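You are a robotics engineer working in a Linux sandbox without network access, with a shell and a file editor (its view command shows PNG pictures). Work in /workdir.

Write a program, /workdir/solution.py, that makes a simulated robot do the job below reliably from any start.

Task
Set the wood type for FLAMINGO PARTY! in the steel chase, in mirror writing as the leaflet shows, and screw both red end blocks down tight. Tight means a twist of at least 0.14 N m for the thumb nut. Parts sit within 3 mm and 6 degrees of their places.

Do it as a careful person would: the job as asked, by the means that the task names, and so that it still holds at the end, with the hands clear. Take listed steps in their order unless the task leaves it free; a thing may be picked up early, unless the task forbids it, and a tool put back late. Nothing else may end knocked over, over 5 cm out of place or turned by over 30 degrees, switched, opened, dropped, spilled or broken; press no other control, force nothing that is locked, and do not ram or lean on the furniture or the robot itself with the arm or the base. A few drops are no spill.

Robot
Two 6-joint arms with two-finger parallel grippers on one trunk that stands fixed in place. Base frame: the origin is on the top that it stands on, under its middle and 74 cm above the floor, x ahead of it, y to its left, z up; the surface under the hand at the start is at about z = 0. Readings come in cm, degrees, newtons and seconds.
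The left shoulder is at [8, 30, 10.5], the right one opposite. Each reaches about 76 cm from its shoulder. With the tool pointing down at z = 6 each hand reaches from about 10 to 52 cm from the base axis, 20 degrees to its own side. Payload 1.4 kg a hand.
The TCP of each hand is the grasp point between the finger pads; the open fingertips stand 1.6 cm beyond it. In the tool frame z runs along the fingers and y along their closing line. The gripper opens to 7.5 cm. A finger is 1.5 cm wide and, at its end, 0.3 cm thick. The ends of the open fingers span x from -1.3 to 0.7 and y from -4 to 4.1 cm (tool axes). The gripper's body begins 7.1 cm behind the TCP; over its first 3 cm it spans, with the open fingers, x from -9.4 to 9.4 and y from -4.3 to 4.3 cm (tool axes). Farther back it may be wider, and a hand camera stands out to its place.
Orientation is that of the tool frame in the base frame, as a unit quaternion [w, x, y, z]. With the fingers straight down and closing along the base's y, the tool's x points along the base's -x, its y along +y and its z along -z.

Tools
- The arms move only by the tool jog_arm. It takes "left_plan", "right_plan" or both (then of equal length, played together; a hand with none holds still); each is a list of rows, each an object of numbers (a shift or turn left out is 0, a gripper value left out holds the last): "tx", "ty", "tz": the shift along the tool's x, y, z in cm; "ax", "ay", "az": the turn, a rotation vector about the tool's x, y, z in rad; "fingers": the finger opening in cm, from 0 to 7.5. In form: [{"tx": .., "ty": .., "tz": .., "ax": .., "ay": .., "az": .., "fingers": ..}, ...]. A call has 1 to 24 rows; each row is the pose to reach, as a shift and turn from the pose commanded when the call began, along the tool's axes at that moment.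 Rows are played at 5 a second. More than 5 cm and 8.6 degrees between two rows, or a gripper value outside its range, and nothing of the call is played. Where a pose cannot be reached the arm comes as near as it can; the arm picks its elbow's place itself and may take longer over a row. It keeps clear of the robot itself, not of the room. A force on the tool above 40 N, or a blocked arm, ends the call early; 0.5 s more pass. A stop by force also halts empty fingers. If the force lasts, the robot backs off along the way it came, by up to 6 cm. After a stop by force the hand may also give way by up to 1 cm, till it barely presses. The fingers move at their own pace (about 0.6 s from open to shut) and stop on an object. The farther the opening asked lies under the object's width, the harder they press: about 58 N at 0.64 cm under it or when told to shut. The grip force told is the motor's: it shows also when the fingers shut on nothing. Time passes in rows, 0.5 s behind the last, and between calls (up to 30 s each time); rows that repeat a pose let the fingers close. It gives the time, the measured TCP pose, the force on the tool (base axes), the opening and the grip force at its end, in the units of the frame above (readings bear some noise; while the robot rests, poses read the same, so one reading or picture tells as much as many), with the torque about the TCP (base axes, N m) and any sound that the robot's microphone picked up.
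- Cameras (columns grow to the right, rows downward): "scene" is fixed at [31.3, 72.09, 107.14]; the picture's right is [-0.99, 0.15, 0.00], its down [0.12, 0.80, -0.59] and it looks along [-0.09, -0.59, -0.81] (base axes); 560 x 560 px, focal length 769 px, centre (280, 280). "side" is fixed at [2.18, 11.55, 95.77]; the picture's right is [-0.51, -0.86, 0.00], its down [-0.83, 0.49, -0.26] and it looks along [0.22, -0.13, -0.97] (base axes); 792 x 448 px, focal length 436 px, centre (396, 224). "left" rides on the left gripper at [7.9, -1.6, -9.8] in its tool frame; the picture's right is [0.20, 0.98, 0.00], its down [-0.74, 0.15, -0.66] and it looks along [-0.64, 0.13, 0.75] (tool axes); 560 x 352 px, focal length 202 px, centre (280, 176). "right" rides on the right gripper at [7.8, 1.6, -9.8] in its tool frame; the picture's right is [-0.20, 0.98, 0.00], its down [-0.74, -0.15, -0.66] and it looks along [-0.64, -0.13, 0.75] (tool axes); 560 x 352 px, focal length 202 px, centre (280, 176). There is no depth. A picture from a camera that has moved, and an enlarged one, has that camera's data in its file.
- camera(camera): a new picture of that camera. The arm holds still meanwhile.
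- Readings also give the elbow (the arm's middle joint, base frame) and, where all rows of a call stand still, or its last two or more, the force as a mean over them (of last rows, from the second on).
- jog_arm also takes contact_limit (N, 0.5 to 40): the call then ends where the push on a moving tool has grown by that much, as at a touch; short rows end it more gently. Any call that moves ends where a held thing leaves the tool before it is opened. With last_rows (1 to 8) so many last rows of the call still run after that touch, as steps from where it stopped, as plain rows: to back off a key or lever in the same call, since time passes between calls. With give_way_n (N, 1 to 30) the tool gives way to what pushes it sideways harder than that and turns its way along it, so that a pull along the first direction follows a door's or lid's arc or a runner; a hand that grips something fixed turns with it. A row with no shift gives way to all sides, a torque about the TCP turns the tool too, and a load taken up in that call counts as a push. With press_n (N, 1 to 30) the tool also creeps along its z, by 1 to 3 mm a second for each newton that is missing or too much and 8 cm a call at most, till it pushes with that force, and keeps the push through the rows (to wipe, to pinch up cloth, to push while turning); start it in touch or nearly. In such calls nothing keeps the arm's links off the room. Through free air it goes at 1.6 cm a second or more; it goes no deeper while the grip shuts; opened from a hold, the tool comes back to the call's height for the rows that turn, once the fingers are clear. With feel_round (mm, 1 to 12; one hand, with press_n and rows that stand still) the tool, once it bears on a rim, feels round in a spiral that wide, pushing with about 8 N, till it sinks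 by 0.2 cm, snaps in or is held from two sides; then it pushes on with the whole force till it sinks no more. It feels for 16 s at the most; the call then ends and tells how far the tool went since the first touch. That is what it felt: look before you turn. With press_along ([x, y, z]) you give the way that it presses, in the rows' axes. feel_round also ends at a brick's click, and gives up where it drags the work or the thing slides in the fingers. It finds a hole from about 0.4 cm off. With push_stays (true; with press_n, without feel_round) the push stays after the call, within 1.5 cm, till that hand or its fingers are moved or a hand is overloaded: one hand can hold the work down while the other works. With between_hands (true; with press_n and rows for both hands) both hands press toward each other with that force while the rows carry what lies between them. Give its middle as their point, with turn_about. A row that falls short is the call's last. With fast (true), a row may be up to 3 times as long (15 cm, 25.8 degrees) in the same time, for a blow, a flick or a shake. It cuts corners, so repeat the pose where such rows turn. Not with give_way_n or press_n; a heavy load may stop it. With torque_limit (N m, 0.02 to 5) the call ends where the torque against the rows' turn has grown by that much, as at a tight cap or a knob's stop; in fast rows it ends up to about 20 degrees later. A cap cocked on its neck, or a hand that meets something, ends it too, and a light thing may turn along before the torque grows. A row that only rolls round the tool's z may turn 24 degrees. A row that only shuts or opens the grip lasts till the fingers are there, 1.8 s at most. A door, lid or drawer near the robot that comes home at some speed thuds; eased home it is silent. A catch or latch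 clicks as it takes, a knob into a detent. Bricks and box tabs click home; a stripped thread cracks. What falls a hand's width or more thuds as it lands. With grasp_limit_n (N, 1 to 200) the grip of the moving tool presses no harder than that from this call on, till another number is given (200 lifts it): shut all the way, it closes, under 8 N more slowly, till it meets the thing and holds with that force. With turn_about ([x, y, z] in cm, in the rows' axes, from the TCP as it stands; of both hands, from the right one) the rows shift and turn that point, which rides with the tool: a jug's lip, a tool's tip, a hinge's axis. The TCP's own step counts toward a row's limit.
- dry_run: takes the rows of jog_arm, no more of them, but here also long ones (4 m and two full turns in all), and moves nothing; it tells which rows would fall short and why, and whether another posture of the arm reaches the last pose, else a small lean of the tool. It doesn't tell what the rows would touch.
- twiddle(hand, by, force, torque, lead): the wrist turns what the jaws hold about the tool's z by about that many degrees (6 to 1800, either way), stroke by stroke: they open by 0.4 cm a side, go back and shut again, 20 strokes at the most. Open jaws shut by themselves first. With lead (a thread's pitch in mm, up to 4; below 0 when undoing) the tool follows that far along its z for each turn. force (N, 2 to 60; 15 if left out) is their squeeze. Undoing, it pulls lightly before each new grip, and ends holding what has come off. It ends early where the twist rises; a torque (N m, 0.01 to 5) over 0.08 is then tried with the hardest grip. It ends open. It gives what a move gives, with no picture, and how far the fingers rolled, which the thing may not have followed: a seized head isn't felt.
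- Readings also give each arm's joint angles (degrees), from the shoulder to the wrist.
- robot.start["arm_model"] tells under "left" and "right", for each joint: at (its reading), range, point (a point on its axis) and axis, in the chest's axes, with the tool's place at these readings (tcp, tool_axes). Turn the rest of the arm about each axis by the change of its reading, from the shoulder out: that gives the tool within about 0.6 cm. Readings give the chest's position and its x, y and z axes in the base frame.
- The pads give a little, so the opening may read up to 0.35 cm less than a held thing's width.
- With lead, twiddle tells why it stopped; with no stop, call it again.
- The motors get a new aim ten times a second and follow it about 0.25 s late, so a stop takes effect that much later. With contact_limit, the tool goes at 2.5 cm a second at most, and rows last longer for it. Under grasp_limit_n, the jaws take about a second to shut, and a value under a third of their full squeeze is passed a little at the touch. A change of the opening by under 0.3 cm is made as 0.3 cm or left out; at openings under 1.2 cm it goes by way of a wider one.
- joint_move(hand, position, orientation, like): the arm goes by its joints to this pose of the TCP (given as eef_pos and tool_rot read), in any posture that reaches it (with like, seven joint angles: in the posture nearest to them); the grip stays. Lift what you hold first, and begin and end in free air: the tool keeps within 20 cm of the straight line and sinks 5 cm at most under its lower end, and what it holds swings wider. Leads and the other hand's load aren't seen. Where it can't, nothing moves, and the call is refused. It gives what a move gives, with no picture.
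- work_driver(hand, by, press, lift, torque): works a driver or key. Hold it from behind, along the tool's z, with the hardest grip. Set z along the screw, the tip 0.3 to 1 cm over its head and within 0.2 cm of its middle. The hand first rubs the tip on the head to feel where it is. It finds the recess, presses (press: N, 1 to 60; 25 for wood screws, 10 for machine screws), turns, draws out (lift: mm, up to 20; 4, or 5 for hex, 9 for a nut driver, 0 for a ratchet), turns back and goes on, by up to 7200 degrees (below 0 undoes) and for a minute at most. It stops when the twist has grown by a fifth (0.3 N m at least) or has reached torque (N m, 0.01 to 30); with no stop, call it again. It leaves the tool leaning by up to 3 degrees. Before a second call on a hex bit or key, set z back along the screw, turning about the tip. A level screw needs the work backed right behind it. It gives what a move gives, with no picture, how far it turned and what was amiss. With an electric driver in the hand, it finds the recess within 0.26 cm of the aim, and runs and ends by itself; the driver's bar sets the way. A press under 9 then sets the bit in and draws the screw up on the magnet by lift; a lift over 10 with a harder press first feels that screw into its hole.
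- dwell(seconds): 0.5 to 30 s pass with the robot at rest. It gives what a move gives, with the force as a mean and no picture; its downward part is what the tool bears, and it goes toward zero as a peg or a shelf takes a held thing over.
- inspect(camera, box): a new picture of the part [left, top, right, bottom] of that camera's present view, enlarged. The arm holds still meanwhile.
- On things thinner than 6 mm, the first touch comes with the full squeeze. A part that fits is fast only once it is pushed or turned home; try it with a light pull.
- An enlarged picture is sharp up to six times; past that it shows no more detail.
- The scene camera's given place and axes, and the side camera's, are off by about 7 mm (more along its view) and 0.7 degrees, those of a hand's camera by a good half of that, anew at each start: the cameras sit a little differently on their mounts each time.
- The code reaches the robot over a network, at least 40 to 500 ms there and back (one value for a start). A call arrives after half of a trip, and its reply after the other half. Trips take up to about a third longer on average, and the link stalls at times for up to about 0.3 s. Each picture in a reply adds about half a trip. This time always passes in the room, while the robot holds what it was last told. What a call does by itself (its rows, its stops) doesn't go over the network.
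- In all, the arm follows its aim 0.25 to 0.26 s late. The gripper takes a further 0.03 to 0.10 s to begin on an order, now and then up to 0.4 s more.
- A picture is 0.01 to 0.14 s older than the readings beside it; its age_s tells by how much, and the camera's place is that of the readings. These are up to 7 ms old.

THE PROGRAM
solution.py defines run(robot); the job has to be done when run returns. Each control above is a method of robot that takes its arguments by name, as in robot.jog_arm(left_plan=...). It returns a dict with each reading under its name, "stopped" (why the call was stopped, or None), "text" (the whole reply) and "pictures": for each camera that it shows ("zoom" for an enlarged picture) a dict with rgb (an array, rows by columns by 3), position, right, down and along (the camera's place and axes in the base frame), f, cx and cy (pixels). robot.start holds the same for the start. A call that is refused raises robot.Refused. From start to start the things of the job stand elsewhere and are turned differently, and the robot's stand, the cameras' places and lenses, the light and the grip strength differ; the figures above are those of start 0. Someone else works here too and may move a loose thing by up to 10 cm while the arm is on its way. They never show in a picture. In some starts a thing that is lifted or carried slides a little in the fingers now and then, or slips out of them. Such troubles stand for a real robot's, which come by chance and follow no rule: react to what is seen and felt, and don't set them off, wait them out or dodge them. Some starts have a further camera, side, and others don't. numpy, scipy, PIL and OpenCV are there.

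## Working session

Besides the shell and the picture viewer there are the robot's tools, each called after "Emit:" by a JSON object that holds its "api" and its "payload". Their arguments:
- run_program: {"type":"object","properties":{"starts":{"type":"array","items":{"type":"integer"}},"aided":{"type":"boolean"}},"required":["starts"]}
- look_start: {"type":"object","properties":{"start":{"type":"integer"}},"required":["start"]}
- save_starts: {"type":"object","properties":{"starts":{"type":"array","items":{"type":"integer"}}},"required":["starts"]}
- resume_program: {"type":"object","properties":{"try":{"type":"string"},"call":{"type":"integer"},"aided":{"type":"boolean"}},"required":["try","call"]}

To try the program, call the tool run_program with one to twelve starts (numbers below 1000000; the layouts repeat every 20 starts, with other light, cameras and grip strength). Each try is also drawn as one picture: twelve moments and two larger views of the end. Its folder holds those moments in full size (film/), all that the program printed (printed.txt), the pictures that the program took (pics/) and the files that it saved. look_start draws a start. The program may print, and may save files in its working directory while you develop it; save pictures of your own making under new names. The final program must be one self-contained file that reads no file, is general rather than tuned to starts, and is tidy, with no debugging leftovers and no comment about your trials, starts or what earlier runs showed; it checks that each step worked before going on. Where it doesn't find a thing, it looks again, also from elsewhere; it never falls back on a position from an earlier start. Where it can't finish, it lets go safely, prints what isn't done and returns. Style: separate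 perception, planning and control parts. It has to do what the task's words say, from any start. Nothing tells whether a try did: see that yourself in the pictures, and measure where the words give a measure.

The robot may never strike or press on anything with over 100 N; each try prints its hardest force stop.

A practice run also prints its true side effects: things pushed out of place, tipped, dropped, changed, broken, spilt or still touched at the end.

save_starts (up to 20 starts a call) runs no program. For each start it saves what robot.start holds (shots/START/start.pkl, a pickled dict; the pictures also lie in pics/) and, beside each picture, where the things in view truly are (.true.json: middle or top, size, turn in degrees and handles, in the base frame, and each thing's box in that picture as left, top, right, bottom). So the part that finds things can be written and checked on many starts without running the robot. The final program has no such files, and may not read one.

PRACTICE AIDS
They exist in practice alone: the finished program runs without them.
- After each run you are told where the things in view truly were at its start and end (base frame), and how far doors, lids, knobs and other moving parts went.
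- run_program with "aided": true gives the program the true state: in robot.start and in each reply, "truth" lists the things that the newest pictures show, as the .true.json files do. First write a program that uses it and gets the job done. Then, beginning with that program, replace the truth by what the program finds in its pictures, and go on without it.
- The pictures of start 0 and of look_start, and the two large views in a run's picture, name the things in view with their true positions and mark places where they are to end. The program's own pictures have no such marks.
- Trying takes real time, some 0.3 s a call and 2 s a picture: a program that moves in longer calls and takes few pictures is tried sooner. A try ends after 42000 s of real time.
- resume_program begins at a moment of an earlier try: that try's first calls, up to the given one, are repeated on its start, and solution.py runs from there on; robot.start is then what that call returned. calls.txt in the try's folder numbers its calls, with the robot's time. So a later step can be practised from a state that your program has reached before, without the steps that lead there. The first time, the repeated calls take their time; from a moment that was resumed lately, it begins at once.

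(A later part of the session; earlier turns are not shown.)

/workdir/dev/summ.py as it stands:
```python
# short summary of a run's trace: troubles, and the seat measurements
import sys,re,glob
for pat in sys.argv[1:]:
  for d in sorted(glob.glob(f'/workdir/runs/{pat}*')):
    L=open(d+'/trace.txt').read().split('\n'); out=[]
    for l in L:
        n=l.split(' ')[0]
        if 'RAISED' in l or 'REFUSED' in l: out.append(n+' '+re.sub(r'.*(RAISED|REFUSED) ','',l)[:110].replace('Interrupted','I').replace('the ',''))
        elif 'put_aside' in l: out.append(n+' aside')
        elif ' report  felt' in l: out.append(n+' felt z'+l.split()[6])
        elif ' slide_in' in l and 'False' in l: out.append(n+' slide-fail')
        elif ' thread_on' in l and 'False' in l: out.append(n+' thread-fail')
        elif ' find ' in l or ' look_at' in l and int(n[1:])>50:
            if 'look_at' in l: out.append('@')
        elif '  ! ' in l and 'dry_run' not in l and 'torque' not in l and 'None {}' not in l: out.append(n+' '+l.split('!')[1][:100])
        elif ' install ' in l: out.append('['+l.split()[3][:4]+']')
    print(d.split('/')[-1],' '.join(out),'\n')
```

```bash
cd /workdir/dev; cat src/p1.py
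```

```text
# ======================================================================================
# Perception: pictures and colours
# ======================================================================================

MAT_COLOUR = np.array([47.0, 78.0, 64.5], np.float32)   # every camera is balanced to see this
BODY, MARK = 1, 2


def sample(image, pixels):
    grid = pixels.reshape(len(pixels), -1, 2).astype(np.float32)
    values = cv2.remap(image, grid[..., 0], grid[..., 1], cv2.INTER_LINEAR)
    return values.reshape(pixels.shape[:-1] + image.shape[2:])


def told_pose(picture):
    """Where the robot believes the camera to be, in its base frame."""
    axes = np.array([picture['right'], picture['down'], picture['along']], float).T
    left, _, right = np.linalg.svd(axes)
    return frame(left @ right, picture['position'])


class Camera:
    """A pinhole camera somewhere in the world."""

    def __init__(self, size, focal, centre, pose):
        self.size, self.focal, self.centre, self.pose = np.array(size), focal, np.array(centre), pose

    def depth(self, points):
        return (np.asarray(points, float) - self.pose[:3, 3]) @ self.pose[:3, 2]

    def project(self, points):
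        local = (np.asarray(points, float) - self.pose[:3, 3]) @ self.pose[:3, :3]
        return local[..., :2] / np.maximum(local[..., 2:], 1e-3) * self.focal + self.centre

    def on_plane(self, pixel, z):
        ray = self.pose[:3, :3] @ np.r_[(pixel - self.centre) / self.focal, 1]
        return self.pose[:3, 3] + ray * (z - self.pose[2, 3]) / min(ray[2], -1e-3)

    def scale(self, point):
        """Pixels per cm at that point."""
        return self.focal / max(self.depth(point), 1e-3)

    def elevation(self, point):
        """How steeply the camera looks down on a point."""
        return np.degrees(np.arcsin(unit(self.pose[:3, 3] - point)[2]))

    def inside(self, pixels, margin=0.0):
        return ((pixels >= margin) & (pixels <= self.size - 1 - margin)).all(-1)

    def shows(self, point, radius=0.0):
        return self.depth(point) > 3 and self.inside(self.project(point), radius * self.scale(point))

    def across(self, points, directions):
        """Pixels of world points on edges, and the edges' normals in the picture."""
        pixels = self.project(points)
        tangents = unit(self.project(points + 0.01 * directions) - pixels)
        return pixels, tangents[:, ::-1] * (-1, 1)

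    def pull(self, pose, points, normals):
        """How far points of a thing move along these picture normals for a step of its pose."""
        to_camera = inv(self.pose) @ pose
        local = apply(to_camera, points)
        slant = (normals * local[:, :2]).sum(1) / local[:, 2]
        linear = (np.c_[normals, -slant] * self.focal / local[:, 2:]) @ to_camera[:3, :3]
        return np.c_[linear, np.cross(points, linear)]

    def draw(self, shape, pose):
        """The picture that a part would give: 0, BODY or MARK for each pixel."""
        image = np.zeros(self.size[::-1], np.uint8)
        from_below = apply(inv(pose), self.pose[:3, 3])[2] < shape.high[2]
        for prism in sorted(shape.prisms, key=lambda p: from_below and not p.is_mark):
            bottom, top = (16 * self.project(apply(pose, prism.corners))).clip(-1e6, 1e6)
            if not prism.is_mark:
                cv2.fillConvexPoly(image, cv2.convexHull(np.int32([*bottom, *top])), BODY, shift=4)
                continue
            layers = min(2 + int(np.linalg.norm(top[0] - bottom[0]) / 32), 12)
            for layer in np.int32(np.linspace(bottom, top, layers)):
                cv2.fillPoly(image, [layer[span] for span in prism.spans], MARK, shift=4)
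        return image


class View(Camera):
    """A picture, with its camera's place in the world and its colour balance."""

    def __init__(self, picture, pose, gain=1.0):
        self.rgb, self.gain = np.asarray(picture['rgb'], np.float32), gain
        self.located = False    # whether the mat's grid bore the pose out
        super().__init__(self.rgb.shape[1::-1], picture['f'],
                         (picture['cx'] - 0.5, picture['cy'] - 0.5), pose)

    def from_above(self, image, z, low, high, step):
        """An image of this view laid out on a level plane, indexed by x and y."""
        x, y = np.meshgrid(*(np.arange(a, b, step) for a, b in zip(low, high)), indexing='ij')
        points = np.dstack([x, y, np.full_like(x, z)])
        return sample(image, self.project(points).clip(-9, 9999)) * (self.depth(points) > 3)

    @cached_property
    def smooth(self):
        return cv2.GaussianBlur(self.rgb * np.float32(self.gain), (0, 0), 0.7)

    @cached_property
    def colours(self):
        """For each colour class, how much each pixel looks like it (0 to 1)."""
        r, g, b = cv2.split(self.smooth + 4)
        redness, warmth, light = np.log(r / g), np.log(g / b), (r + g + b) / 3
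        red = ramp(redness, 0.42, 0.58)
        brass = ramp(warmth, 0.56, 0.68) * (1 - red)
        green = ramp(redness, -0.16, -0.28) * (1 - brass)
        warm = ramp(warmth, 0.12, 0.22)
        grey = (1 - green) * (1 - red) * (1 - warm)
        ink = grey * ramp(light, 125, 95)
        wood = warm * ramp(redness, -0.16, -0.03) * (1 - red) * (1 - brass)
        # On a blurred edge the bright wood lends its hue to the ink: part the two by brightness.
        around = np.ones((5, 5))
        darkest, brightest = cv2.erode(r, around), cv2.dilate(r, around)
        lent = wood * cv2.dilate(ink, around) * ramp((r - darkest) / (brightest - darkest + 1), 0.6, 0.4)
        # Brass mirrors the mat, but keeps much more yellow than that has.
        brass = np.maximum(brass, ramp(warmth, 0.3, 0.42) * ramp(redness, -0.08, -0.16))
        return {'red': red, 'brass': brass, 'green': green, 'wood': wood - lent, 'ink': ink + lent,
                'steel': grey * ramp(light, 70, 100), 'hole': ramp(r, 130, 90)}


class Patch:
    """The surroundings of a point in a view at a set scale, to hold drawings of parts against."""
    FINE = 3

    def __init__(self, view, shape, point, radius, pixels_per_cm):
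        zoom, side = pixels_per_cm / view.scale(point), 2 * round(radius * pixels_per_cm) + 1
        offset = side // 2 - zoom * view.project(point)
        votes = np.dstack([2 * view.colours[name] - 1 for name in (shape.body, shape.mark)])
        self.votes = cv2.warpAffine(cv2.GaussianBlur(votes, (0, 0), 0.25 / min(zoom, 1)),
                                    np.c_[zoom * np.eye(2), offset], (side, side), borderValue=(-0.5, -0.5))
        self.camera = Camera((side * self.FINE,) * 2, view.focal * zoom * self.FINE,
                             (view.centre * zoom + offset + 0.5) * self.FINE - 0.5, view.pose)

    def coverage(self, shape, pose):
        """For each pixel, the shares that the part's body and mark would cover."""
        drawn = self.camera.draw(shape, pose)
        masks = cv2.merge([cv2.compare(drawn, label, cv2.CMP_EQ) for label in (BODY, MARK)])
        return np.float32(cv2.resize(masks, self.votes.shape[:2], interpolation=cv2.INTER_AREA)) / 255


def mat_mask(rgb):
    r, g, b = np.moveaxis(cv2.GaussianBlur(rgb, (0, 0), 0.8), 2, 0)
    return ((g - r) / (g + r + 10) > 0.11) & (g > 0.95 * b)


def colour_gain(view):
    """The gains that give the mat its known colour; None where too little of it shows."""
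    mask = mat_mask(view.rgb)
    return MAT_COLOUR / np.median(view.rgb[mask], 0) if mask.mean() > 0.04 else None


def peak_offset(before, top, after):
    return np.clip(0.5 * (before - after) / np.minimum(before - 2 * top + after, -1e-6), -1, 1)


def robust_weights(misses, sigma):
    return 1 / sigma ** 2 / (1 + (misses / sigma / 2) ** 2) ** 2


# ======================================================================================
# Perception: where a camera is, by the mat's border and grid
# ======================================================================================

def grid_pieces():
    xs, ys = (np.arange(1 - half, half, GRID_PITCH) for half in MAT_HALF)
    pieces = [((x, y + 1, 0), Y) for x in xs for y in ys[:-1]]
    pieces += [((x + 1, y, 0), X) for x in xs[:-1] for y in ys]
    return (np.array(column, float) for column in zip(*pieces))


def outline_points(half, z, step):
    """Points around a level rectangle; the picture normals of these point outwards."""
    corners = np.c_[rectangle(half[0], -half[1], half[1]), np.full(4, z)]
    return along_lines(zip(corners, np.roll(corners, -1, 0)), step)


GRID_POINTS, GRID_DIRECTIONS = grid_pieces()
BORDER_POINTS, BORDER_DIRECTIONS = outline_points(MAT_HALF, 0, 1.0)


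class CameraLocator:
    """Moves a view's pose until the mat's border and grid lie where the picture shows them."""

    def __init__(self, view, covariance):
        self.view, self.guess = view, view.pose
        self.prior = np.linalg.inv(covariance)      # of a step in the camera's own frame
        self.information = self.prior
        ahead = np.c_[np.eye(2, 3), -skew(Z * view.pose[2, 3])[:2]]
        self.doubt = np.sqrt(np.linalg.eigvalsh(ahead @ covariance @ ahead.T).max())   # cm on the mat
        self.green = mat_mask(view.rgb).astype(np.float32)
        self.clear = cv2.erode(self.green, np.ones((5, 5)))
        grey = np.log(view.rgb @ np.float32([0.4, 0.4, 0.2]) + 10) * self.clear
        fine, coarse = (cv2.GaussianBlur(grey, (0, 0), sigma)
                        / np.maximum(cv2.GaussianBlur(self.clear, (0, 0), sigma), 1e-3)
                        for sigma in (0.7, 2.2))
        self.ridges = np.clip((fine - coarse) * 100, -6, 6)

    def locate(self):
        """True if the view's pose is now borne out by the picture."""
        view = self.view
        if self.green.mean() < 0.04:
            return False
        if self.doubt < 0.45:
            if self.follow_grid((4, 3, 2, 1.5))[1]:
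                return True
            view.pose = self.guess
        for reach in (40, 20, 8, 5):
            points, normals, targets = self.border(reach)
            self.solve(points, normals, targets, 0.15, reach / 6)
        rough, scatter = view.pose, np.linalg.cholesky(np.linalg.inv(self.information))
        best = (-1, False, self.guess, self.prior)
        steps = np.random.default_rng(0).normal(size=(30, 6)) @ scatter.T
        for step in [np.zeros(6), *steps]:
            view.pose = rough @ exp6(step)
            score, good = self.follow_grid((8, 6, 4, 3, 2, 1.5))
            on_border = self.border(2)[0]
            on_ends = np.count_nonzero(np.abs(on_border[:, 1]) == MAT_HALF[1])
            # The grid repeats: unless the guess is close, only a side and an end tell the square.
            good &= self.doubt < 0.45 or min(on_ends, len(on_border) - on_ends) >= 5
            if score + len(on_border) > best[0]:
                best = (score + len(on_border), good, view.pose, self.information)
            if good and len(on_border) >= 0.8 * len(points):
                break
        _, good, pose, self.information = best
        view.pose = pose if good else self.guess
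        return good

    def follow_grid(self, reaches):
        for reach in reaches:
            points, normals, targets, strength, tried = self.grid(reach)
            misses = self.solve(points, normals, targets, strength ** 2 / 4, 0.14 * reach ** 1.4)
        fitting = np.abs(misses) < 0.5
        return strength[fitting].sum(), fitting.sum() > max(25, 0.6 * tried)

    def grid(self, reach):
        view = self.view
        seen = (view.depth(GRID_POINTS) > 4) & view.inside(view.project(GRID_POINTS))
        points, directions = GRID_POINTS[seen], GRID_DIRECTIONS[seen]
        if not len(points):
            return points, np.zeros((0, 2)), np.zeros(0), np.zeros(0), 0
        pixels, normals = view.across(points, directions)
        beside = view.project(points + 0.1 * np.cross(directions, Z)) - pixels
        pitch = np.abs((beside * normals).sum(1)) * GRID_PITCH / 0.1
        offsets = np.arange(-np.ceil(reach) - 1, np.ceil(reach) + 1.01, 0.5)
        line = view.project(points[:, None] + np.linspace(-0.85, 0.85, 14)[:, None] * directions[:, None])
        probes = line[:, :, None] + normals[:, None, None] * offsets[:, None]
        clear = sample(self.clear, probes) > 0.99
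        counts = clear.sum(1)
        profile = (sample(self.ridges, probes) * clear).sum(1) / np.maximum(counts, 1)
        allowed = (counts >= 8) & (np.abs(offsets) <= np.minimum(reach, 0.45 * pitch)[:, None])
        allowed &= (pitch > 6)[:, None]
        rows = np.arange(len(points))
        at = np.argmax(np.where(allowed, profile, -9), 1).clip(1, len(offsets) - 2)
        before, top, after = (profile[rows, at + k] for k in (-1, 0, 1))
        found = allowed[rows, at] & (top >= np.maximum(before, after)) & (top > 0)
        found &= np.minimum(counts[rows, at - 1], counts[rows, at + 1]) >= 8
        targets = (pixels * normals).sum(1) + offsets[at] + 0.5 * peak_offset(before, top, after)
        return (points[found], normals[found], targets[found], np.minimum(top[found], 2),
                allowed.any(1).sum())

    def border(self, reach):
        view = self.view
        seen = (view.depth(BORDER_POINTS) > 3) & view.inside(view.project(BORDER_POINTS), -reach)
        points = BORDER_POINTS[seen]
        if not len(points):
            return points, np.zeros((0, 2)), np.zeros(0)
        pixels, normals = view.across(points, BORDER_DIRECTIONS[seen])
        offsets = np.arange(-reach - 5, reach + 6.0)
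        probes = pixels[:, None] + normals[:, None] * offsets[:, None]
        green, bright = sample(self.green, probes) > 0.5, sample(view.rgb, probes).min(2) > 70
        ends = green[:, :-6] & green[:, 2:-4] & ~green[:, 3:-3] & ~green[:, 6:] & bright[:, 6:]
        outermost = ends.shape[1] - 1 - np.argmax(ends[:, ::-1], 1)
        targets = (pixels * normals).sum(1) + offsets[outermost + 2]
        found = ends.any(1)
        return points[found], normals[found], targets[found]

    def solve(self, points, normals, targets, weights, sigma):
        view = self.view
        for _ in range(3):
            misses = targets - (view.project(points) * normals).sum(1)
            pull = -view.pull(np.eye(4), points, normals) @ adjoint(view.pose)
            weighted = pull.T * weights * robust_weights(misses, sigma)
            self.information = weighted @ pull + self.prior
            gradient = weighted @ misses + self.prior @ log6(inv(view.pose) @ self.guess)
            view.pose = view.pose @ exp6(np.linalg.solve(self.information, gradient))
        return misses


PLAN_STEP = 0.4


def find_rectangle(plan, origin, half, yaws):
    """The pose of the rectangle that covers the highest values of a plan, and their mean."""
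    reach = round(np.linalg.norm(half) / PLAN_STEP) + 1
    plan = cv2.copyMakeBorder(np.float32(plan), *[reach] * 4, cv2.BORDER_CONSTANT, value=0)
    best = (-np.inf, None)
    for yaw in yaws:
        corners = apply(turn(Z, yaw), np.c_[rectangle(half[0], -half[1], half[1]), np.zeros(4)])
        stencil = np.zeros((2 * reach + 1,) * 2, np.float32)
        cv2.fillConvexPoly(stencil, np.int32(16 * (corners[:, 1::-1] / PLAN_STEP + reach)), 1, shift=4)
        _, score, _, cell = cv2.minMaxLoc(cv2.matchTemplate(plan, stencil, cv2.TM_CCORR))
        if score > best[0]:
            best = (score, flat(*(origin + PLAN_STEP * np.array(cell[::-1])), 0, yaw))
    return best[1], best[0] * PLAN_STEP ** 2 / (4 * half.prod())


def find_mat(pictures):
    """The mat's rough pose in the base frame, or None. What one camera misses, another sees."""
    low, high = np.array([0, -70]), np.array([70, 70])
    plans = []
    for picture in pictures:
        view = View(picture, told_pose(picture))
        plans.append(view.from_above(np.float32(mat_mask(view.rgb)), MAT_THICKNESS, low, high, PLAN_STEP))
    plan = np.minimum(sum(plans), 1) + 0.5 * sum(plans)
    rough, cover = find_rectangle(plan, low, MAT_HALF, range(-20, 21))
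    return shift(z=MAT_THICKNESS) @ rough if cover > 0.4 else None


# ======================================================================================
# Perception: the chase, the parts and the fingertips
# ======================================================================================

CHASE_POINTS, CHASE_DIRECTIONS = outline_points(CHASE_HALF, CHASE_TOP, 0.25)


def find_edges(view, pixels, normals, sides, reach):
    """Where the colour changes as expected along each normal, as offsets from the pixels.

    sides lists for each point and colour class +1 where the class should lie behind the edge,
    -1 where it should lie ahead of it and 0 where it doesn't matter.
    """
    offsets = np.arange(-reach - 3, reach + 3.01, 0.5)
    probes = pixels[:, None] + normals[:, None] * offsets[:, None]
    likeness = sum(sample(view.colours[name], probes) * sign[:, None] for name, sign in sides.items())
    change = (likeness[:, :-12] + likeness[:, 2:-10] - likeness[:, 10:-2] - likeness[:, 12:]) / 2
    rgb = sample(view.smooth, probes)
    slope = np.linalg.norm(rgb[:, 2:] - rgb[:, :-2], axis=2)
    offsets = offsets[6:-6]
    fitness = np.clip(change, 0, 1) * np.sqrt(slope[:, 5:-5]) * np.exp(-(offsets / reach) ** 2 / 2)
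    rows, at = np.arange(len(pixels)), np.argmax(fitness, 1)
    found = change[rows, at] > 0.3
    at = at + np.argmax([slope[rows, at + 5 + k] for k in range(-2, 3)], 0) - 2
    fine = peak_offset(*(slope[rows, at + 5 + k] for k in (-1, 0, 1)))
    return 0.5 * (at + fine) - reach, found & view.inside(pixels, 3)


def improve_pose(view, pose, points, normals, targets, sigma, guess, freedom):
    """Gauss-Newton steps that bring edge points onto their targets, held back by a guess."""
    prior = np.diag(1 / freedom ** 2)
    for _ in range(3):
        misses = targets - (view.project(apply(pose, points)) * normals).sum(1)
        pull = view.pull(pose, points, normals)
        weighted = pull.T * robust_weights(misses, sigma) / 8   # neighbouring points err alike
        pose = pose @ exp6(np.linalg.solve(weighted @ pull + prior,
                                           weighted @ misses + prior @ log6(inv(pose) @ guess)))
    return pose, misses


def fit_chase(view, guess, slack=0.5, need_end=False):
    """The chase's pose by the outer edges of its top, or None where they don't fit."""
    pose, freedom = guess, spread((slack, slack / 2, 1e-3), (1e-2, 1e-2, 3 * slack))
    first = np.ceil(slack * view.focal / view.pose[2, 3] + 1)
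    for reach in (first, max(3, first // 2), 2, 2):
        pixels, normals = view.across(apply(pose, CHASE_POINTS), CHASE_DIRECTIONS @ pose[:3, :3].T)
        sides = {'steel': np.full(len(pixels), 0.3), 'green': np.full(len(pixels), -0.3)}
        offsets, found = find_edges(view, pixels, normals, sides, reach)
        targets = (pixels * normals).sum(1) + offsets
        pose, misses = improve_pose(view, pose, CHASE_POINTS[found], normals[found], targets[found],
                                    reach / 6, guess, freedom)
    on_side = np.abs(CHASE_DIRECTIONS[found][np.abs(misses) < 0.7, 1]) > 0.5
    return pose if on_side.sum() >= 25 and (~on_side).sum() >= 20 * need_end else None


def find_chase(view):
    """Looks for the chase all over the mat; both of its ends have to be in the picture."""
    steel = view.colours['steel'] - view.colours['green']
    plan = view.from_above(steel, CHASE_TOP, -MAT_HALF, MAT_HALF, PLAN_STEP)
    rough, cover = find_rectangle(plan, -MAT_HALF, CHASE_HALF, range(-40, 41, 2))
    return fit_chase(view, rough, 1.0, need_end=True) if cover > 0.4 else None


def judge(view, shape, pose):
    """The part at that pose, with how well the picture agrees."""
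    scale = 40
    patch = Patch(view, shape, apply(pose, shape.middle), 1.3 * shape.radius + 0.2, scale)
    cover = patch.coverage(shape, pose)
    (body, mark), (body_area, mark_area) = (cover * patch.votes).sum((0, 1)), cover.sum((0, 1))
    quality = min((body + mark) / (body_area + mark_area + 1), (mark + 20) / (mark_area + 20) + 0.4)
    return Part(shape, pose, quality, (body + mark) / scale ** 2)


def fit_part(view, shape, guess, freedom, slack=0.3, usable=slice(None)):
    """Moves a part from a guess till its edges, or the usable ones, lie on those in the picture."""
    pose, (all_points, directions) = guess, (column[usable] for column in shape.edges)
    first = max(3, np.ceil(slack * view.scale(apply(guess, shape.middle))))
    for reach in (first, max(3, first // 1.5), max(3, first // 3), 3, 2):
        drawn = view.draw(shape, pose)
        pixels, normals = view.across(apply(pose, all_points), directions @ pose[:3, :3].T)
        behind, ahead = (drawn[tuple(np.int32((pixels + k * normals + 0.5).clip(0, view.size - 1)).T[::-1])]
                         for k in (-1.6, 1.6))
        visible = behind != ahead
        if visible.sum() < 12:
            break
        points, pixels, normals = all_points[visible], pixels[visible], normals[visible]
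        sides = {name: 1.0 * (behind[visible] == label) - (ahead[visible] == label)
                 for name, label in ((shape.body, BODY), (shape.mark, MARK))}
        offsets, found = find_edges(view, pixels, normals, sides, reach)
        targets = (pixels * normals).sum(1) + offsets
        pose, _ = improve_pose(view, pose, points[found], normals[found], targets[found],
                               reach / 4, guess, freedom)
    return judge(view, shape, pose)


def shortlist(view, point, candidates, slack, count):
    """The best of many (shape, pose) guesses near a point, each slid to its best place."""
    scale = 12
    radius = max(shape.radius for shape, _ in candidates)
    patch = Patch(view, candidates[0][0], point, 1.15 * radius + slack, scale)
    margin = round(slack * scale)
    ranked = []
    for shape, pose in candidates:
        stencil = patch.coverage(shape, pose)[margin:-margin, margin:-margin]
        _, score, _, at = cv2.minMaxLoc(cv2.matchTemplate(patch.votes, stencil, cv2.TM_CCORR))
        ranked.append((score, shape, pose, (np.array(at) - margin) * patch.FINE))
    ranked.sort(key=lambda entry: -entry[0])
    chosen = []
    for _, shape, pose, slide in ranked:
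        if not any(shape is s and angle_between(pose, p) < 18 for s, p in chosen):
            middle = apply(pose, shape.middle)
            moved = patch.camera.on_plane(patch.camera.project(middle) + slide, middle[2])
            chosen.append((shape, shift(*(moved - middle)) @ pose))
        if len(chosen) == count:
            break
    return chosen


def recognise(view, bench, colour, point):
    """The loose part of that colour near a point, by trying every kind in every direction."""
    excess = np.abs(point[:2]) - MAT_HALF
    outward = np.eye(3)[np.argmax(excess)] * np.sign(point)
    candidates = []
    for shape in SHAPES_BY_COLOUR[colour]:
        for tilt in (0, 20) if -0.8 < excess.max() < 2 else (0,):
            for yaw in range(0, 1 if shape is NUT else 360, 15):
                attitude = turn(np.cross(Z, outward), tilt) @ turn(Z, yaw)
                candidates.append((shape, bench.rest(shape, point, attitude)[0]))
    fits = [fit_loose(view, bench, *entry) for entry in shortlist(view, point, candidates, 1.2, 6)]
    return confirm(view, best_of(fits))


def fit_loose(view, bench, shape, pose):
    """Fits a loose part, given that it rests on something."""
    return fit_part(view, shape, *bench.rest(shape, apply(pose, shape.middle), frame(pose[:3, :3])))


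def confirm(view, part):
    """Says how certain a part's kind is, and tells I from ! by the gap over the dot."""
    certain = part.quality > GOOD_FIT + 0.06 and view.elevation(part.centre) > 33
    if part.shape not in LOOKALIKES:
        return replace(part, certain=certain)
    patch = Patch(view, part.shape, part.centre, 2.2, 50)
    bar = patch.coverage(TYPE['I'], part.pose)
    woodiness = []
    for pose in (part.pose, part.pose @ turn(Z, 180)):
        gap = np.uint8(patch.coverage(TYPE['!'], pose)[..., 0] - bar[..., 0] > 0.9)
        core = cv2.erode(gap, np.ones((5, 5))) > 0
        if core.sum() < 15:
            return replace(part, certain=False)
        woodiness.append((patch.votes[core][:, 0].mean(), pose))
    most, pose = max(woodiness, key=lambda entry: entry[0])
    return replace(part, shape=TYPE['!' if most > -0.3 else 'I'], pose=pose,
                   certain=certain and abs(most + 0.3) > 0.25)


def identify(view, bench, part):
    """A second, closer opinion on a known part: its kind, its way round and its exact pose."""
    middle, colour = part.centre, part.shape.body
    attitudes = [frame(part.pose[:3, :3]) @ turn(Z, yaw) for yaw in (0, 180)[:1 + (colour == 'wood')]]
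    candidates = [(shape, bench.rest(shape, middle, attitude)[0])
                  for shape in SHAPES_BY_COLOUR[colour] for attitude in attitudes]
    fits = [fit_loose(view, bench, *entry) for entry in shortlist(view, middle, candidates, 0.9, 4)]
    found = confirm(view, best_of(fits))
    if found.quality > GOOD_FIT + 0.1 and part.may_be(found.shape):
        return found
    return best_of([found, recognise(view, bench, colour, middle)])


def fit_held(view, tool, shape, hold):
    """A part between the fingers. It can only have slid along the pads or swung between them."""
    closing, along = np.abs(hold[1:3, :3]) > 0.7
    sideways = apply(hold, shape.edges[0])[:, 1] * np.sign(apply(inv(tool), view.pose[:3, 3])[1])
    off_pads = sideways < sideways.max() - 0.25     # the finger on the camera's side hides a strip
    freedom = spread(np.where(closing, 0.1, np.where(along, 0.08, 0.2)), np.where(closing, 4, 1))
    part = fit_part(view, shape, tool @ hold, freedom, usable=off_pads)
    if part.quality > 0.62 and distance(part.pose, tool @ hold) < 0.4:
        return part
    swings = [(shape, tool @ turn(Y, angle, Z * 1.2) @ hold) for angle in range(-48, 49, 8)]
    freedom = spread(np.where(closing, 0.06, 0.6), np.where(closing, 12, 1.5))
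    fits = [fit_part(view, shape, pose, freedom)
            for _, pose in shortlist(view, apply(tool @ hold, shape.middle), swings, 1.0, 3)]
    return max([part] + fits, key=lambda fit: merit(fit) * np.exp(-angle_between(fit.pose, tool @ hold) / 90))


def fit_seated(view, shape, pose):
    """A part in the chase: type may stand off along its row, a part on a stud may stand high."""
    play = (0.15, 0.5, 0.1) if shape.body == 'wood' else (0.07, 0.07, 0.6)
    return replace(fit_part(view, shape.when_seated, pose, spread(play, 3), 0.5), shape=shape)


def merit(part):
    return part.evidence * abs(part.quality)


def best_of(parts):
    return max(parts, key=merit)


def is_gone(view, part):
    """True where the picture shows mostly bare mat or table in a part's place."""
    covered = view.draw(part.shape, part.pose) > 0
    return (view.colours['green'] + view.colours['steel'])[covered].mean() > 0.4


def spots(view, colour, known):
    """Places in the work area where a colour shows that the known parts don't explain."""
    image = view.colours[colour].copy()
    if colour == 'wood':
        image += view.colours['ink'] * ramp(cv2.blur(image, (7, 7)), 0.15, 0.4)
    for part in known:
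        if view.shows(part.centre, -part.shape.radius):
            image[cv2.dilate(view.draw(part.shape, part.pose), np.ones((3, 3))) > 0] = 0
    step, height = 0.25, 0.7 if colour == 'brass' else 1.2
    plan = view.from_above(image, height, WORK_AREA[0] - 2, WORK_AREA[1] + 2, step)
    plan = cv2.GaussianBlur(plan, (0, 0), 0.8 / step)
    peaks = np.argwhere((plan == cv2.dilate(plan, np.ones((9, 9)))) & (plan > 0.27))
    points = np.c_[WORK_AREA[0] - 2 + step * peaks, np.full(len(peaks), height)]
    within = ((points[:, :2] > WORK_AREA[0]) & (points[:, :2] < WORK_AREA[1])).all(1)
    return points[within][np.argsort(-plan[tuple(peaks[within].T)])]


def find_fingertip(view, expected):
    """The pixel of a fingertip's outermost corner, which points to the top of the picture."""
    scale = view.focal / 13
    dark = cv2.morphologyEx(np.uint8(view.colours['ink'] > 0.5), cv2.MORPH_OPEN, np.ones((3, 3)))
    _, pieces = cv2.connectedComponents(dark)
    rows, columns = np.indices(dark.shape)
    near = np.hypot(columns - expected[0], rows - expected[1]) < 1.8 * scale
    fingers = np.intersect1d(pieces[near], pieces[-1])
    finger = near & np.isin(pieces, fingers[fingers > 0])
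    if not finger.any():
        return None
    top = rows[finger].min()
    slices = [columns[finger & (rows == round(top + cm * scale))] for cm in (0.12, 0.4)]
    if not (0.12 < len(slices[0]) / scale < 0.55 and 0.3 < len(slices[1]) / scale < 0.95):
        return None
    return np.array([slices[0].mean(), top - 0.5])
```

```bash
cd /workdir/dev; python summ.py 013 | cut -c1-2500; grep -n -B8 'slide_in.*False' /workdir/runs/013_start1/trace.txt | cut -c1-200 | head -90
```

```text
013_start1 [F] [L] [A] #125 slide-fail [M] #148 I('I needs another grasp') #163 slide-fail [I] [N] [G] #249 slide-fail #256 slide-fail #263 slide-fail #270 slide-fail #277 slide-fail #286 aside [O] [flam] #361 slide-fail #369 slide-fail #376 slide-fail [P] [A] [R] [T] [Y] #486  [-2.70 2.55 0.42 y0.0 t0.0] -> (G(right c2.3 d1 o4.0 [5.31 -16.88 2.79 y-92.7 t0.1]) < #493  [-2.70 2.55 0.42 y0.0 t0.0] -> None #517 aside #518  [-2.70 2.55 0.42 y0.0 t0.0] -> (G(right c1.4 d1 o4.0 [4.02 -7.96 2.83 y60.0 t10.0]) < #526  [-2.70 2.55 0.42 y0.0 t0.0] -> None #541  [-2.70 2.55 0.42 y0.0 t0.0] -> None #561 slide-fail #574 aside [ball] [end] [end] [thum] #802 aside #819  jog_arm None {'the left tool went since the first touch': [-0.11, 0.0, -0.03]} #819 felt z1.97 #832  jog_arm None {'the left tool went since the first touch': [-0.11, 0.01, -0.02]} #832 felt z1.97 [thum] 

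013_start18 [F] #75 slide-fail [L] [A] #133 slide-fail #140 slide-fail #147 slide-fail #158 slide-fail #167 slide-fail #176 aside #191 slide-fail #199 slide-fail #206 slide-fail #213 slide-fail #220 slide-fail #229 aside #247 slide-fail #256 slide-fail #267 slide-fail #278 slide-fail #285 slide-fail #294 aside [M] #327 I("I isn't where it was") #347 aside #352 I('I needs another grasp') #359 I('I needs another grasp') #379 aside #403 aside [I] [N] [G] [O] #532 aside #548 slide-fail [flam] [P] #604 slide-fail #611 slide-fail #618 slide-fail [A] #652 slide-fail #659 slide-fail #666 slide-fail #673 slide-fail #682 slide-fail #691 aside [R] [T] #752 slide-fail #759 slide-fail #766 slide-fail [Y] #784  [-2.70 2.55 0.42 y0.0 t0.0] -> (G(right c2.1 d1 o4.0 [4.49 -16.27 2.80 y90.0 t0.2]) < #792  [-2.70 2.55 0.42 y0.0 t0.0] -> None #804  [-2.70 2.55 0.42 y0.0 t0.0] -> None [ball] [end] #879 aside [end] #929 aside #951 aside #978 I("thumb nut isn't on its stud") @ @ @ @ @ @ @ @ @ @ @ @ @ @ @ @ @ @ @ @ #1044 GiveUp("thumb nut can't be found") 

013_start3 [F] [L] [A] [M] #141 I("I isn't where it was") @ @ #169 aside [I] [N] [G] [O] [flam] [P] #328  jog_arm None {'right hand out of reach, approached as far as the arm can': "row 3 (row 3: the arm w #328 I('right arm was stopped: right hand out of reach, approached as far as arm can') #371 aside #386 slide-fail [A] #421 slide-fail [R] [T] [Y] #489  [-2.70 2.55 0.42 y0.0 t0.0] -> (G(right c2.0 d1 o4.0 [4.50 -16.42 2.83 y90.3 t10.0]) < #499  [-2.70 2.55 0.42 y0.0 t0.0] -> None #511  [-2.70 2.55 0.42 y0.0 t0.0] -> None #518 I("balloon isn't where it was") @ #536 slide-fail [ball] [end] [end] #636 aside #661 aside #681  jog_arm None {'the left tool went since the first touch': [0.22, 0.09, -0.38]} #681 felt z1.65 [thum] [thum] 

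013_start7 #56 slide-fail #69 aside #87 slide-fail #94 slide-fail #101 slide-fail #114 aside #134 slide-fail #143 slide-fail #156 aside #174 slide-fail #181 slide-fail #188 slide-fail [F] #222 slide-fail #229 slide-fail #237 slide-fail [L] #296 aside [A] #330 slide-fail #337 slide-fail #344 slide-fail [M] #363 I('I needs another grasp') #368 I("I isn't where it was") #385 aside #409 slide-fail #419 slide-fail #426 slide-fail #433 slide-fail #441 slide-fail #450 aside #455 I('I needs another grasp') #477 aside #483 I('I needs another grasp') #506 aside #513 I("I isn't where it was") #526 GiveUp("I didn't go into its place") 

173-#118 t121 CKPT bring_to_seat [2.70 -3.20 0.42 y0.0 t0.0]
174-#120 t124    glide right [-2.32 -3.07 6.23 y90.0 t0.1] err [-0.13  0.15 -0.03] [ 0.3 -0.1  0.2] F [-0.6 -1.  -0.8] w 2.50
175-#121 t124   look right V1 [-2.38 -3.14 6.12 y90.0 t0.3]
176-#121 t124 fit_chase -> [-5.00 0.17 -0.00 y-0.0 t0.0]
177-#122 t124 fit_held -> <M q0.70 [-2.36 -3.06 3.45 y0.3 t0.2]>
178-#123 t126    glide right [-2.39 -2.56 4.58 y89.7 t8.0] err [-0.05 -0.07 -0.29] [-0.2  0.1 -0.2] F [-0.1  0.   0.5] w 2.50
179-#124 t127    glide right [-2.39 -2.56 4.58 y89.7 t8.0] err [ 0.05 -0.   -0.03] [-0.1  0.1  0.1] F [0.1 0.6 0. ] w 2.50
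180-#125 t129    glide right [-2.43 -2.56 2.88 y89.7 t0.1] err [0.27 0.07 1.01] [ 0.2 -1.9 -0.1] F [-1.1 -1.3  3.8] w 2.50
181:#125 t129 slide_in  [-2.31 -3.03 0.42 y-0.0 t0.0] -> False
--
228-#157 t171 fetch  I [2.70 -1.56 0.42 y0.0 t0.0] -> None
229-#157 t171 CKPT bring_to_seat [2.70 -1.56 0.42 y0.0 t0.0]
230-#159 t173    glide left [-2.28 -0.41 6.32 y-89.8 t20.0] err [-0.1   0.05 -0.06] [0.4 0.  0.1] F [ 0.5  0.9 -0.6] w 2.48
231-#160 t173   look left V1 [-2.35 -0.27 6.26 y-89.5 t19.7]
232-#160 t173 fit_chase -> [-5.01 0.15 -0.00 y0.1 t0.0]
233-#161 t173 fit_held -> <I q0.85 [-2.32 -1.15 3.47 y0.7 t2.5]>
234-#162 t175    glide left [-2.37 0.18 4.67 y-91.5 t23.2] err [0.04 0.07 0.01] [ 0.2  0.2 -0.1] F [ 0.5 -0.5  0.2] w 2.48
235-#163 t178    glide left [-2.39 0.18 2.97 y-89.9 t22.1] err [0.25 0.09 0.92] [-0.5 -1.2  0.1] F [-1.2  1.6  3.1] w 2.48
236:#163 t178 slide_in  [-2.31 -1.40 0.42 y0.1 t0.0] -> False
--
341-#243 t274 fetch  O [2.70 3.86 0.42 y0.0 t0.0] -> None
342-#243 t274 CKPT bring_to_seat [2.70 3.86 0.42 y0.0 t0.0]
343-#245 t276    glide left [-2.29 4.81 6.31 y-90.0 t19.9] err [0.07 0.09 0.  ] [ 0.3  0.2 -0.3] F [-0.1  1.3 -0.3] w 2.48
344-#246 t276   look left V1 [-2.25 4.88 6.35 y-90.2 t19.8]
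345-#246 t276 fit_chase -> [-5.01 0.18 -0.00 y0.0 t0.0]
346-#247 t276 fit_held -> <O q0.84 [-2.26 4.53 3.49 y-0.1 t0.8]>
347-#248 t278    glide left [-2.43 4.95 4.78 y-91.7 t21.5] err [ 0.08 -0.1   0.04] [ 0.1 -0.2  0. ] F [-0.3 -0.6  0.9] w 2.48
348-#249 t281    glide left [-2.43 4.95 3.08 y-90.3 t19.9] err [ 0.2  -0.06  1.01] [-0.2 -1.1 -0.1] F [-1.2  0.8  4.9] w 2.48
349:#249 t281 slide_in  [-2.31 4.04 0.42 y0.0 t0.0] -> False
350-#250 t282    glide left [-2.23 4.89 6.59 y-90.6 t20.2] err [ 0.04  0.04 -0.09] [ 0.2  0.2 -0. ] F [ 1.  -0.4  0.4] w 2.48
351-#252 t283    glide left [-2.33 4.40 6.36 y-90.3 t19.9] err [0.   0.02 0.11] [ 0.1 -0.4 -0.3] F [-0.7  1.3 -0.4] w 2.48
352-#253 t283   look left V1 [-2.29 4.43 6.54 y-90.5 t20.0]
353-#253 t283 fit_chase -> [-5.01 0.17 -0.00 y0.1 t0.0]
354-#254 t283 fit_held -> <O q0.84 [-2.24 4.08 3.67 y-0.0 t0.5]>
355-#255 t285    glide left [-2.43 5.06 4.78 y-91.7 t21.6] err [ 0.1   0.03 -0.01] [ 0.2 -0.1  0.1] F [ 0.6 -0.6  0.6] w 2.48
356-#256 t288    glide left [-2.44 5.06 3.08 y-90.3 t20.0] err [0.39 0.02 0.98] [-0.3 -1.3  0.1] F [-2.9  2.3  4.9] w 2.48
357:#256 t288 slide_in  [-2.31 4.15 0.42 y0.1 t0.0] -> False
358-#257 t289    glide left [-2.04 5.08 6.56 y-90.5 t20.4] err [-0.05  0.12 -0.02] [ 0.1  0.2 -0.4] F [ 0.6 -0.5 -0.5] w 2.48
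359-#259 t290    glide left [-2.34 4.39 6.36 y-90.3 t20.0] err [0.05 0.08 0.01] [ 0.1  0.2 -0.1] F [-0.5  0.1  0.1] w 2.48
360-#260 t290   look left V1 [-2.28 4.44 6.39 y-90.4 t20.1]
361-#260 t290 fit_chase -> [-5.01 0.17 -0.00 y0.1 t0.0]
362-#261 t290 fit_held -> <O q0.84 [-2.26 4.08 3.53 y-0.0 t0.0]>
363-#262 t292    glide left [-2.31 4.95 4.79 y-91.8 t21.7] err [ 0.01 -0.03  0.06] [ 0.4 -0.1 -0.3] F [-0.1  0.4  0.7] w 2.48
364-#263 t295    glide left [-2.32 4.95 3.09 y-90.3 t20.1] err [0.29 0.04 1.02] [-0.2 -0.9  0.1] F [-1.9  1.9  4.2] w 2.48
365:#263 t295 slide_in  [-2.19 4.03 0.42 y0.1 t0.0] -> False
366-#264 t296    glide left [-2.02 4.98 6.61 y-90.4 t20.3] err [-0.06  0.08 -0.05] [ 0.2 -0.1 -0.3] F [-0.8 -0.6 -1. ] w 2.48
367-#266 t297    glide left [-2.34 4.40 6.37 y-90.3 t20.1] err [-0.15  0.02 -0.03] [ 0.2  0.  -0.3] F [-0.4  0.8 -0.2] w 2.48
368-#267 t297   look left V1 [-2.47 4.38 6.38 y-90.7 t20.1]
369-#267 t297 fit_chase -> [-5.01 0.17 -0.00 y0.1 t0.0]
370-#268 t297 fit_held -> <O q0.83 [-2.46 4.04 3.53 y-0.4 t0.0]>
371-#269 t300    glide left [-2.54 4.92 4.78 y-91.6 t21.7] err [-0.03  0.02 -0.06] [ 0.3  0.  -0.1] F [0.8 0.7 0.6] w 2.48
372-#270 t302    glide left [-2.55 4.92 3.08 y-90.2 t20.1] err [ 0.37 -0.01  0.99] [-0.3 -1.3  0.5] F [-1.4  2.2  5.1] w 2.48
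373:#270 t302 slide_in  [-2.43 4.03 0.42 y0.1 t0.0] -> False
374-#271 t303    glide left [-2.18 4.92 6.56 y-89.9 t20.5] err [-0.04  0.04 -0.07] [ 0.2  0.1 -0.3] F [-0.4  0.6 -1.2] w 2.48
375-#273 t305    glide left [-2.33 4.37 6.36 y-90.2 t20.1] err [-0.03 -0.03  0.02] [ 0.  -0.1 -0.1] F [ 0.2  0.6 -0.3] w 2.48
376-#274 t305   look left V1 [-2.34 4.31 6.41 y-90.3 t20.3]
377-#274 t305 fit_chase -> [-5.01 0.17 -0.00 y0.0 t0.0]
378-#275 t305 fit_held -> <O q0.84 [-2.30 3.95 3.54 y0.2 t0.2]>
379-#276 t307    glide left [-2.42 4.95 4.79 y-91.8 t21.9] err [ 0.06 -0.11  0.  ] [ 0.1 -0.1 -0.3] F [ 0.3 -0.1  0.7] w 2.48
380-#277 t309    glide left [-2.43 4.95 3.09 y-90.4 t20.3] err [ 0.27 -0.01  1.01] [-0.5 -1.2 -0.2] F [-1.7  0.9  3.9] w 2.48
381:#277 t309 slide_in  [-2.31 3.93 0.42 y0.0 t0.0] -> False
--
476-#354 t407    glide left [-7.72 -5.69 6.31 y-90.0 t20.0] err [ 0.11 -0.1   0.16] [-0.3 -0.6  0. ] F [-1.7  2.1 -0.5] w 2.48
477-#355 t407   look left V0 [-7.50 -5.77 6.54 y-90.0 t20.6]
478-#356 t407 fit_held -> <P q0.83 [-7.46 -6.35 3.76 y0.1 t0.6]>
479-#357 t411    glide left [-7.81 -4.99 4.71 y-91.4 t21.8] err [ 0.02 -0.16  0.24] [-0.4 -0.1  0. ] F [ 0.2 -0.5  0.3] w 2.48
480-#358 t412    glide left [-7.81 -4.99 4.71 y-91.4 t21.8] err [-0.06  0.09 -0.37] [ 0.7  0.  -0.1] F [-0.1  0.8 -0.8] w 2.48
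481-#359 t413    glide left [-7.81 -4.99 4.71 y-91.4 t21.8] err [ 0.03  0.08 -0.31] [0.1 0.3 0.2] F [-0.1 -0.7 -0.5] w 2.48
482-#360 t414    glide left [-7.81 -4.99 4.71 y-91.4 t21.8] err [ 0.01 -0.09  0.  ] [ 0.1 -0.2 -0.3] F [ 0.7 -0.2 -1.4] w 2.48
483-#361 t416    glide left [-7.83 -4.99 3.00 y-90.0 t20.3] err [ 0.23 -0.07  1.04] [-0.7 -0.9  0.2] F [-1.2  1.9  3.3] w 2.48
484:#361 t416 slide_in  [-7.72 -6.26 0.42 y-0.0 t0.0] -> False
485-#362 t418    glide left [-7.60 -5.07 6.54 y-90.0 t21.0] err [ 0.12 -0.02 -0.19] [0. 0. 0.] F [-0.2  0.3 -1.1] w 2.48
486-#364 t419    glide left [-7.73 -5.70 6.28 y-90.0 t20.3] err [ 0.03 -0.03  0.09] [-0.2 -0.2  0.1] F [-0.7  0.9  0. ] w 2.48
487-#365 t419   look left V0 [-7.64 -5.77 6.40 y-89.8 t20.7]
488-#366 t419 fit_held -> <P q0.83 [-7.62 -6.35 3.62 y0.1 t0.6]>
489-#367 t423    glide left [-7.81 -5.00 4.70 y-91.4 t21.6] err [-0.02 -0.06  0.14] [-0.1 -0.2  0.1] F [-0.2 -0.6  0.9] w 2.48
490-#368 t424    glide left [-7.81 -5.00 4.70 y-91.4 t21.6] err [ 0.1   0.06 -0.08] [ 0.1 -0.1 -0.1] F [-0.9  0.6 -1.2] w 2.48
491-#369 t426    glide left [-7.83 -5.00 3.00 y-89.9 t20.1] err [0.24 0.06 1.  ] [-0.7 -1.2  0.4] F [-1.2  1.7  4.6] w 2.48
492:#369 t426 slide_in  [-7.72 -6.14 0.42 y-0.0 t0.0] -> False
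493-#370 t428    glide left [-7.60 -4.94 6.51 y-89.8 t20.9] err [ 0.09 -0.05 -0.22] [ 0.4  0.1 -0.1] F [ 0.3  0.4 -0.5] w 2.48
494-#372 t429    glide left [-7.73 -5.70 6.28 y-89.9 t20.1] err [-0.03  0.    0.02] [ 0.  -0.3 -0. ] F [-0.2  0.2 -0.2] w 2.48
495-#373 t429   look left V1 [-7.70 -5.68 6.32 y-89.9 t20.2]
496-#373 t429 fit_chase -> [-5.03 0.14 -0.00 y0.1 t0.0]
497-#374 t429 fit_held -> <P q0.83 [-7.67 -6.23 3.53 y0.1 t0.5]>
498-#375 t431    glide left [-7.69 -5.09 4.70 y-91.2 t21.9] err [ 0.01  0.01 -0.15] [-0.1  0.   0.2] F [-0.3  0.9 -1.1] w 2.48
499-#376 t434    glide left [-7.71 -5.09 3.00 y-89.8 t20.4] err [ 0.24 -0.    0.99] [-0.7 -1.2  0.1] F [-1.1  1.3  3.8] w 2.48
500:#376 t434 slide_in  [-7.60 -6.36 0.42 y0.1 t0.0] -> False
--
735-#555 t640    glide left [-7.69 4.87 6.33 y-90.1 t20.2] err [-0.2  -0.07 -0.05] [0.1 0.  0. ] F [-1.   0.6 -0.1] w 2.54
736-#556 t640   look left V1 [-7.84 4.96 6.26 y-89.9 t20.0]
```

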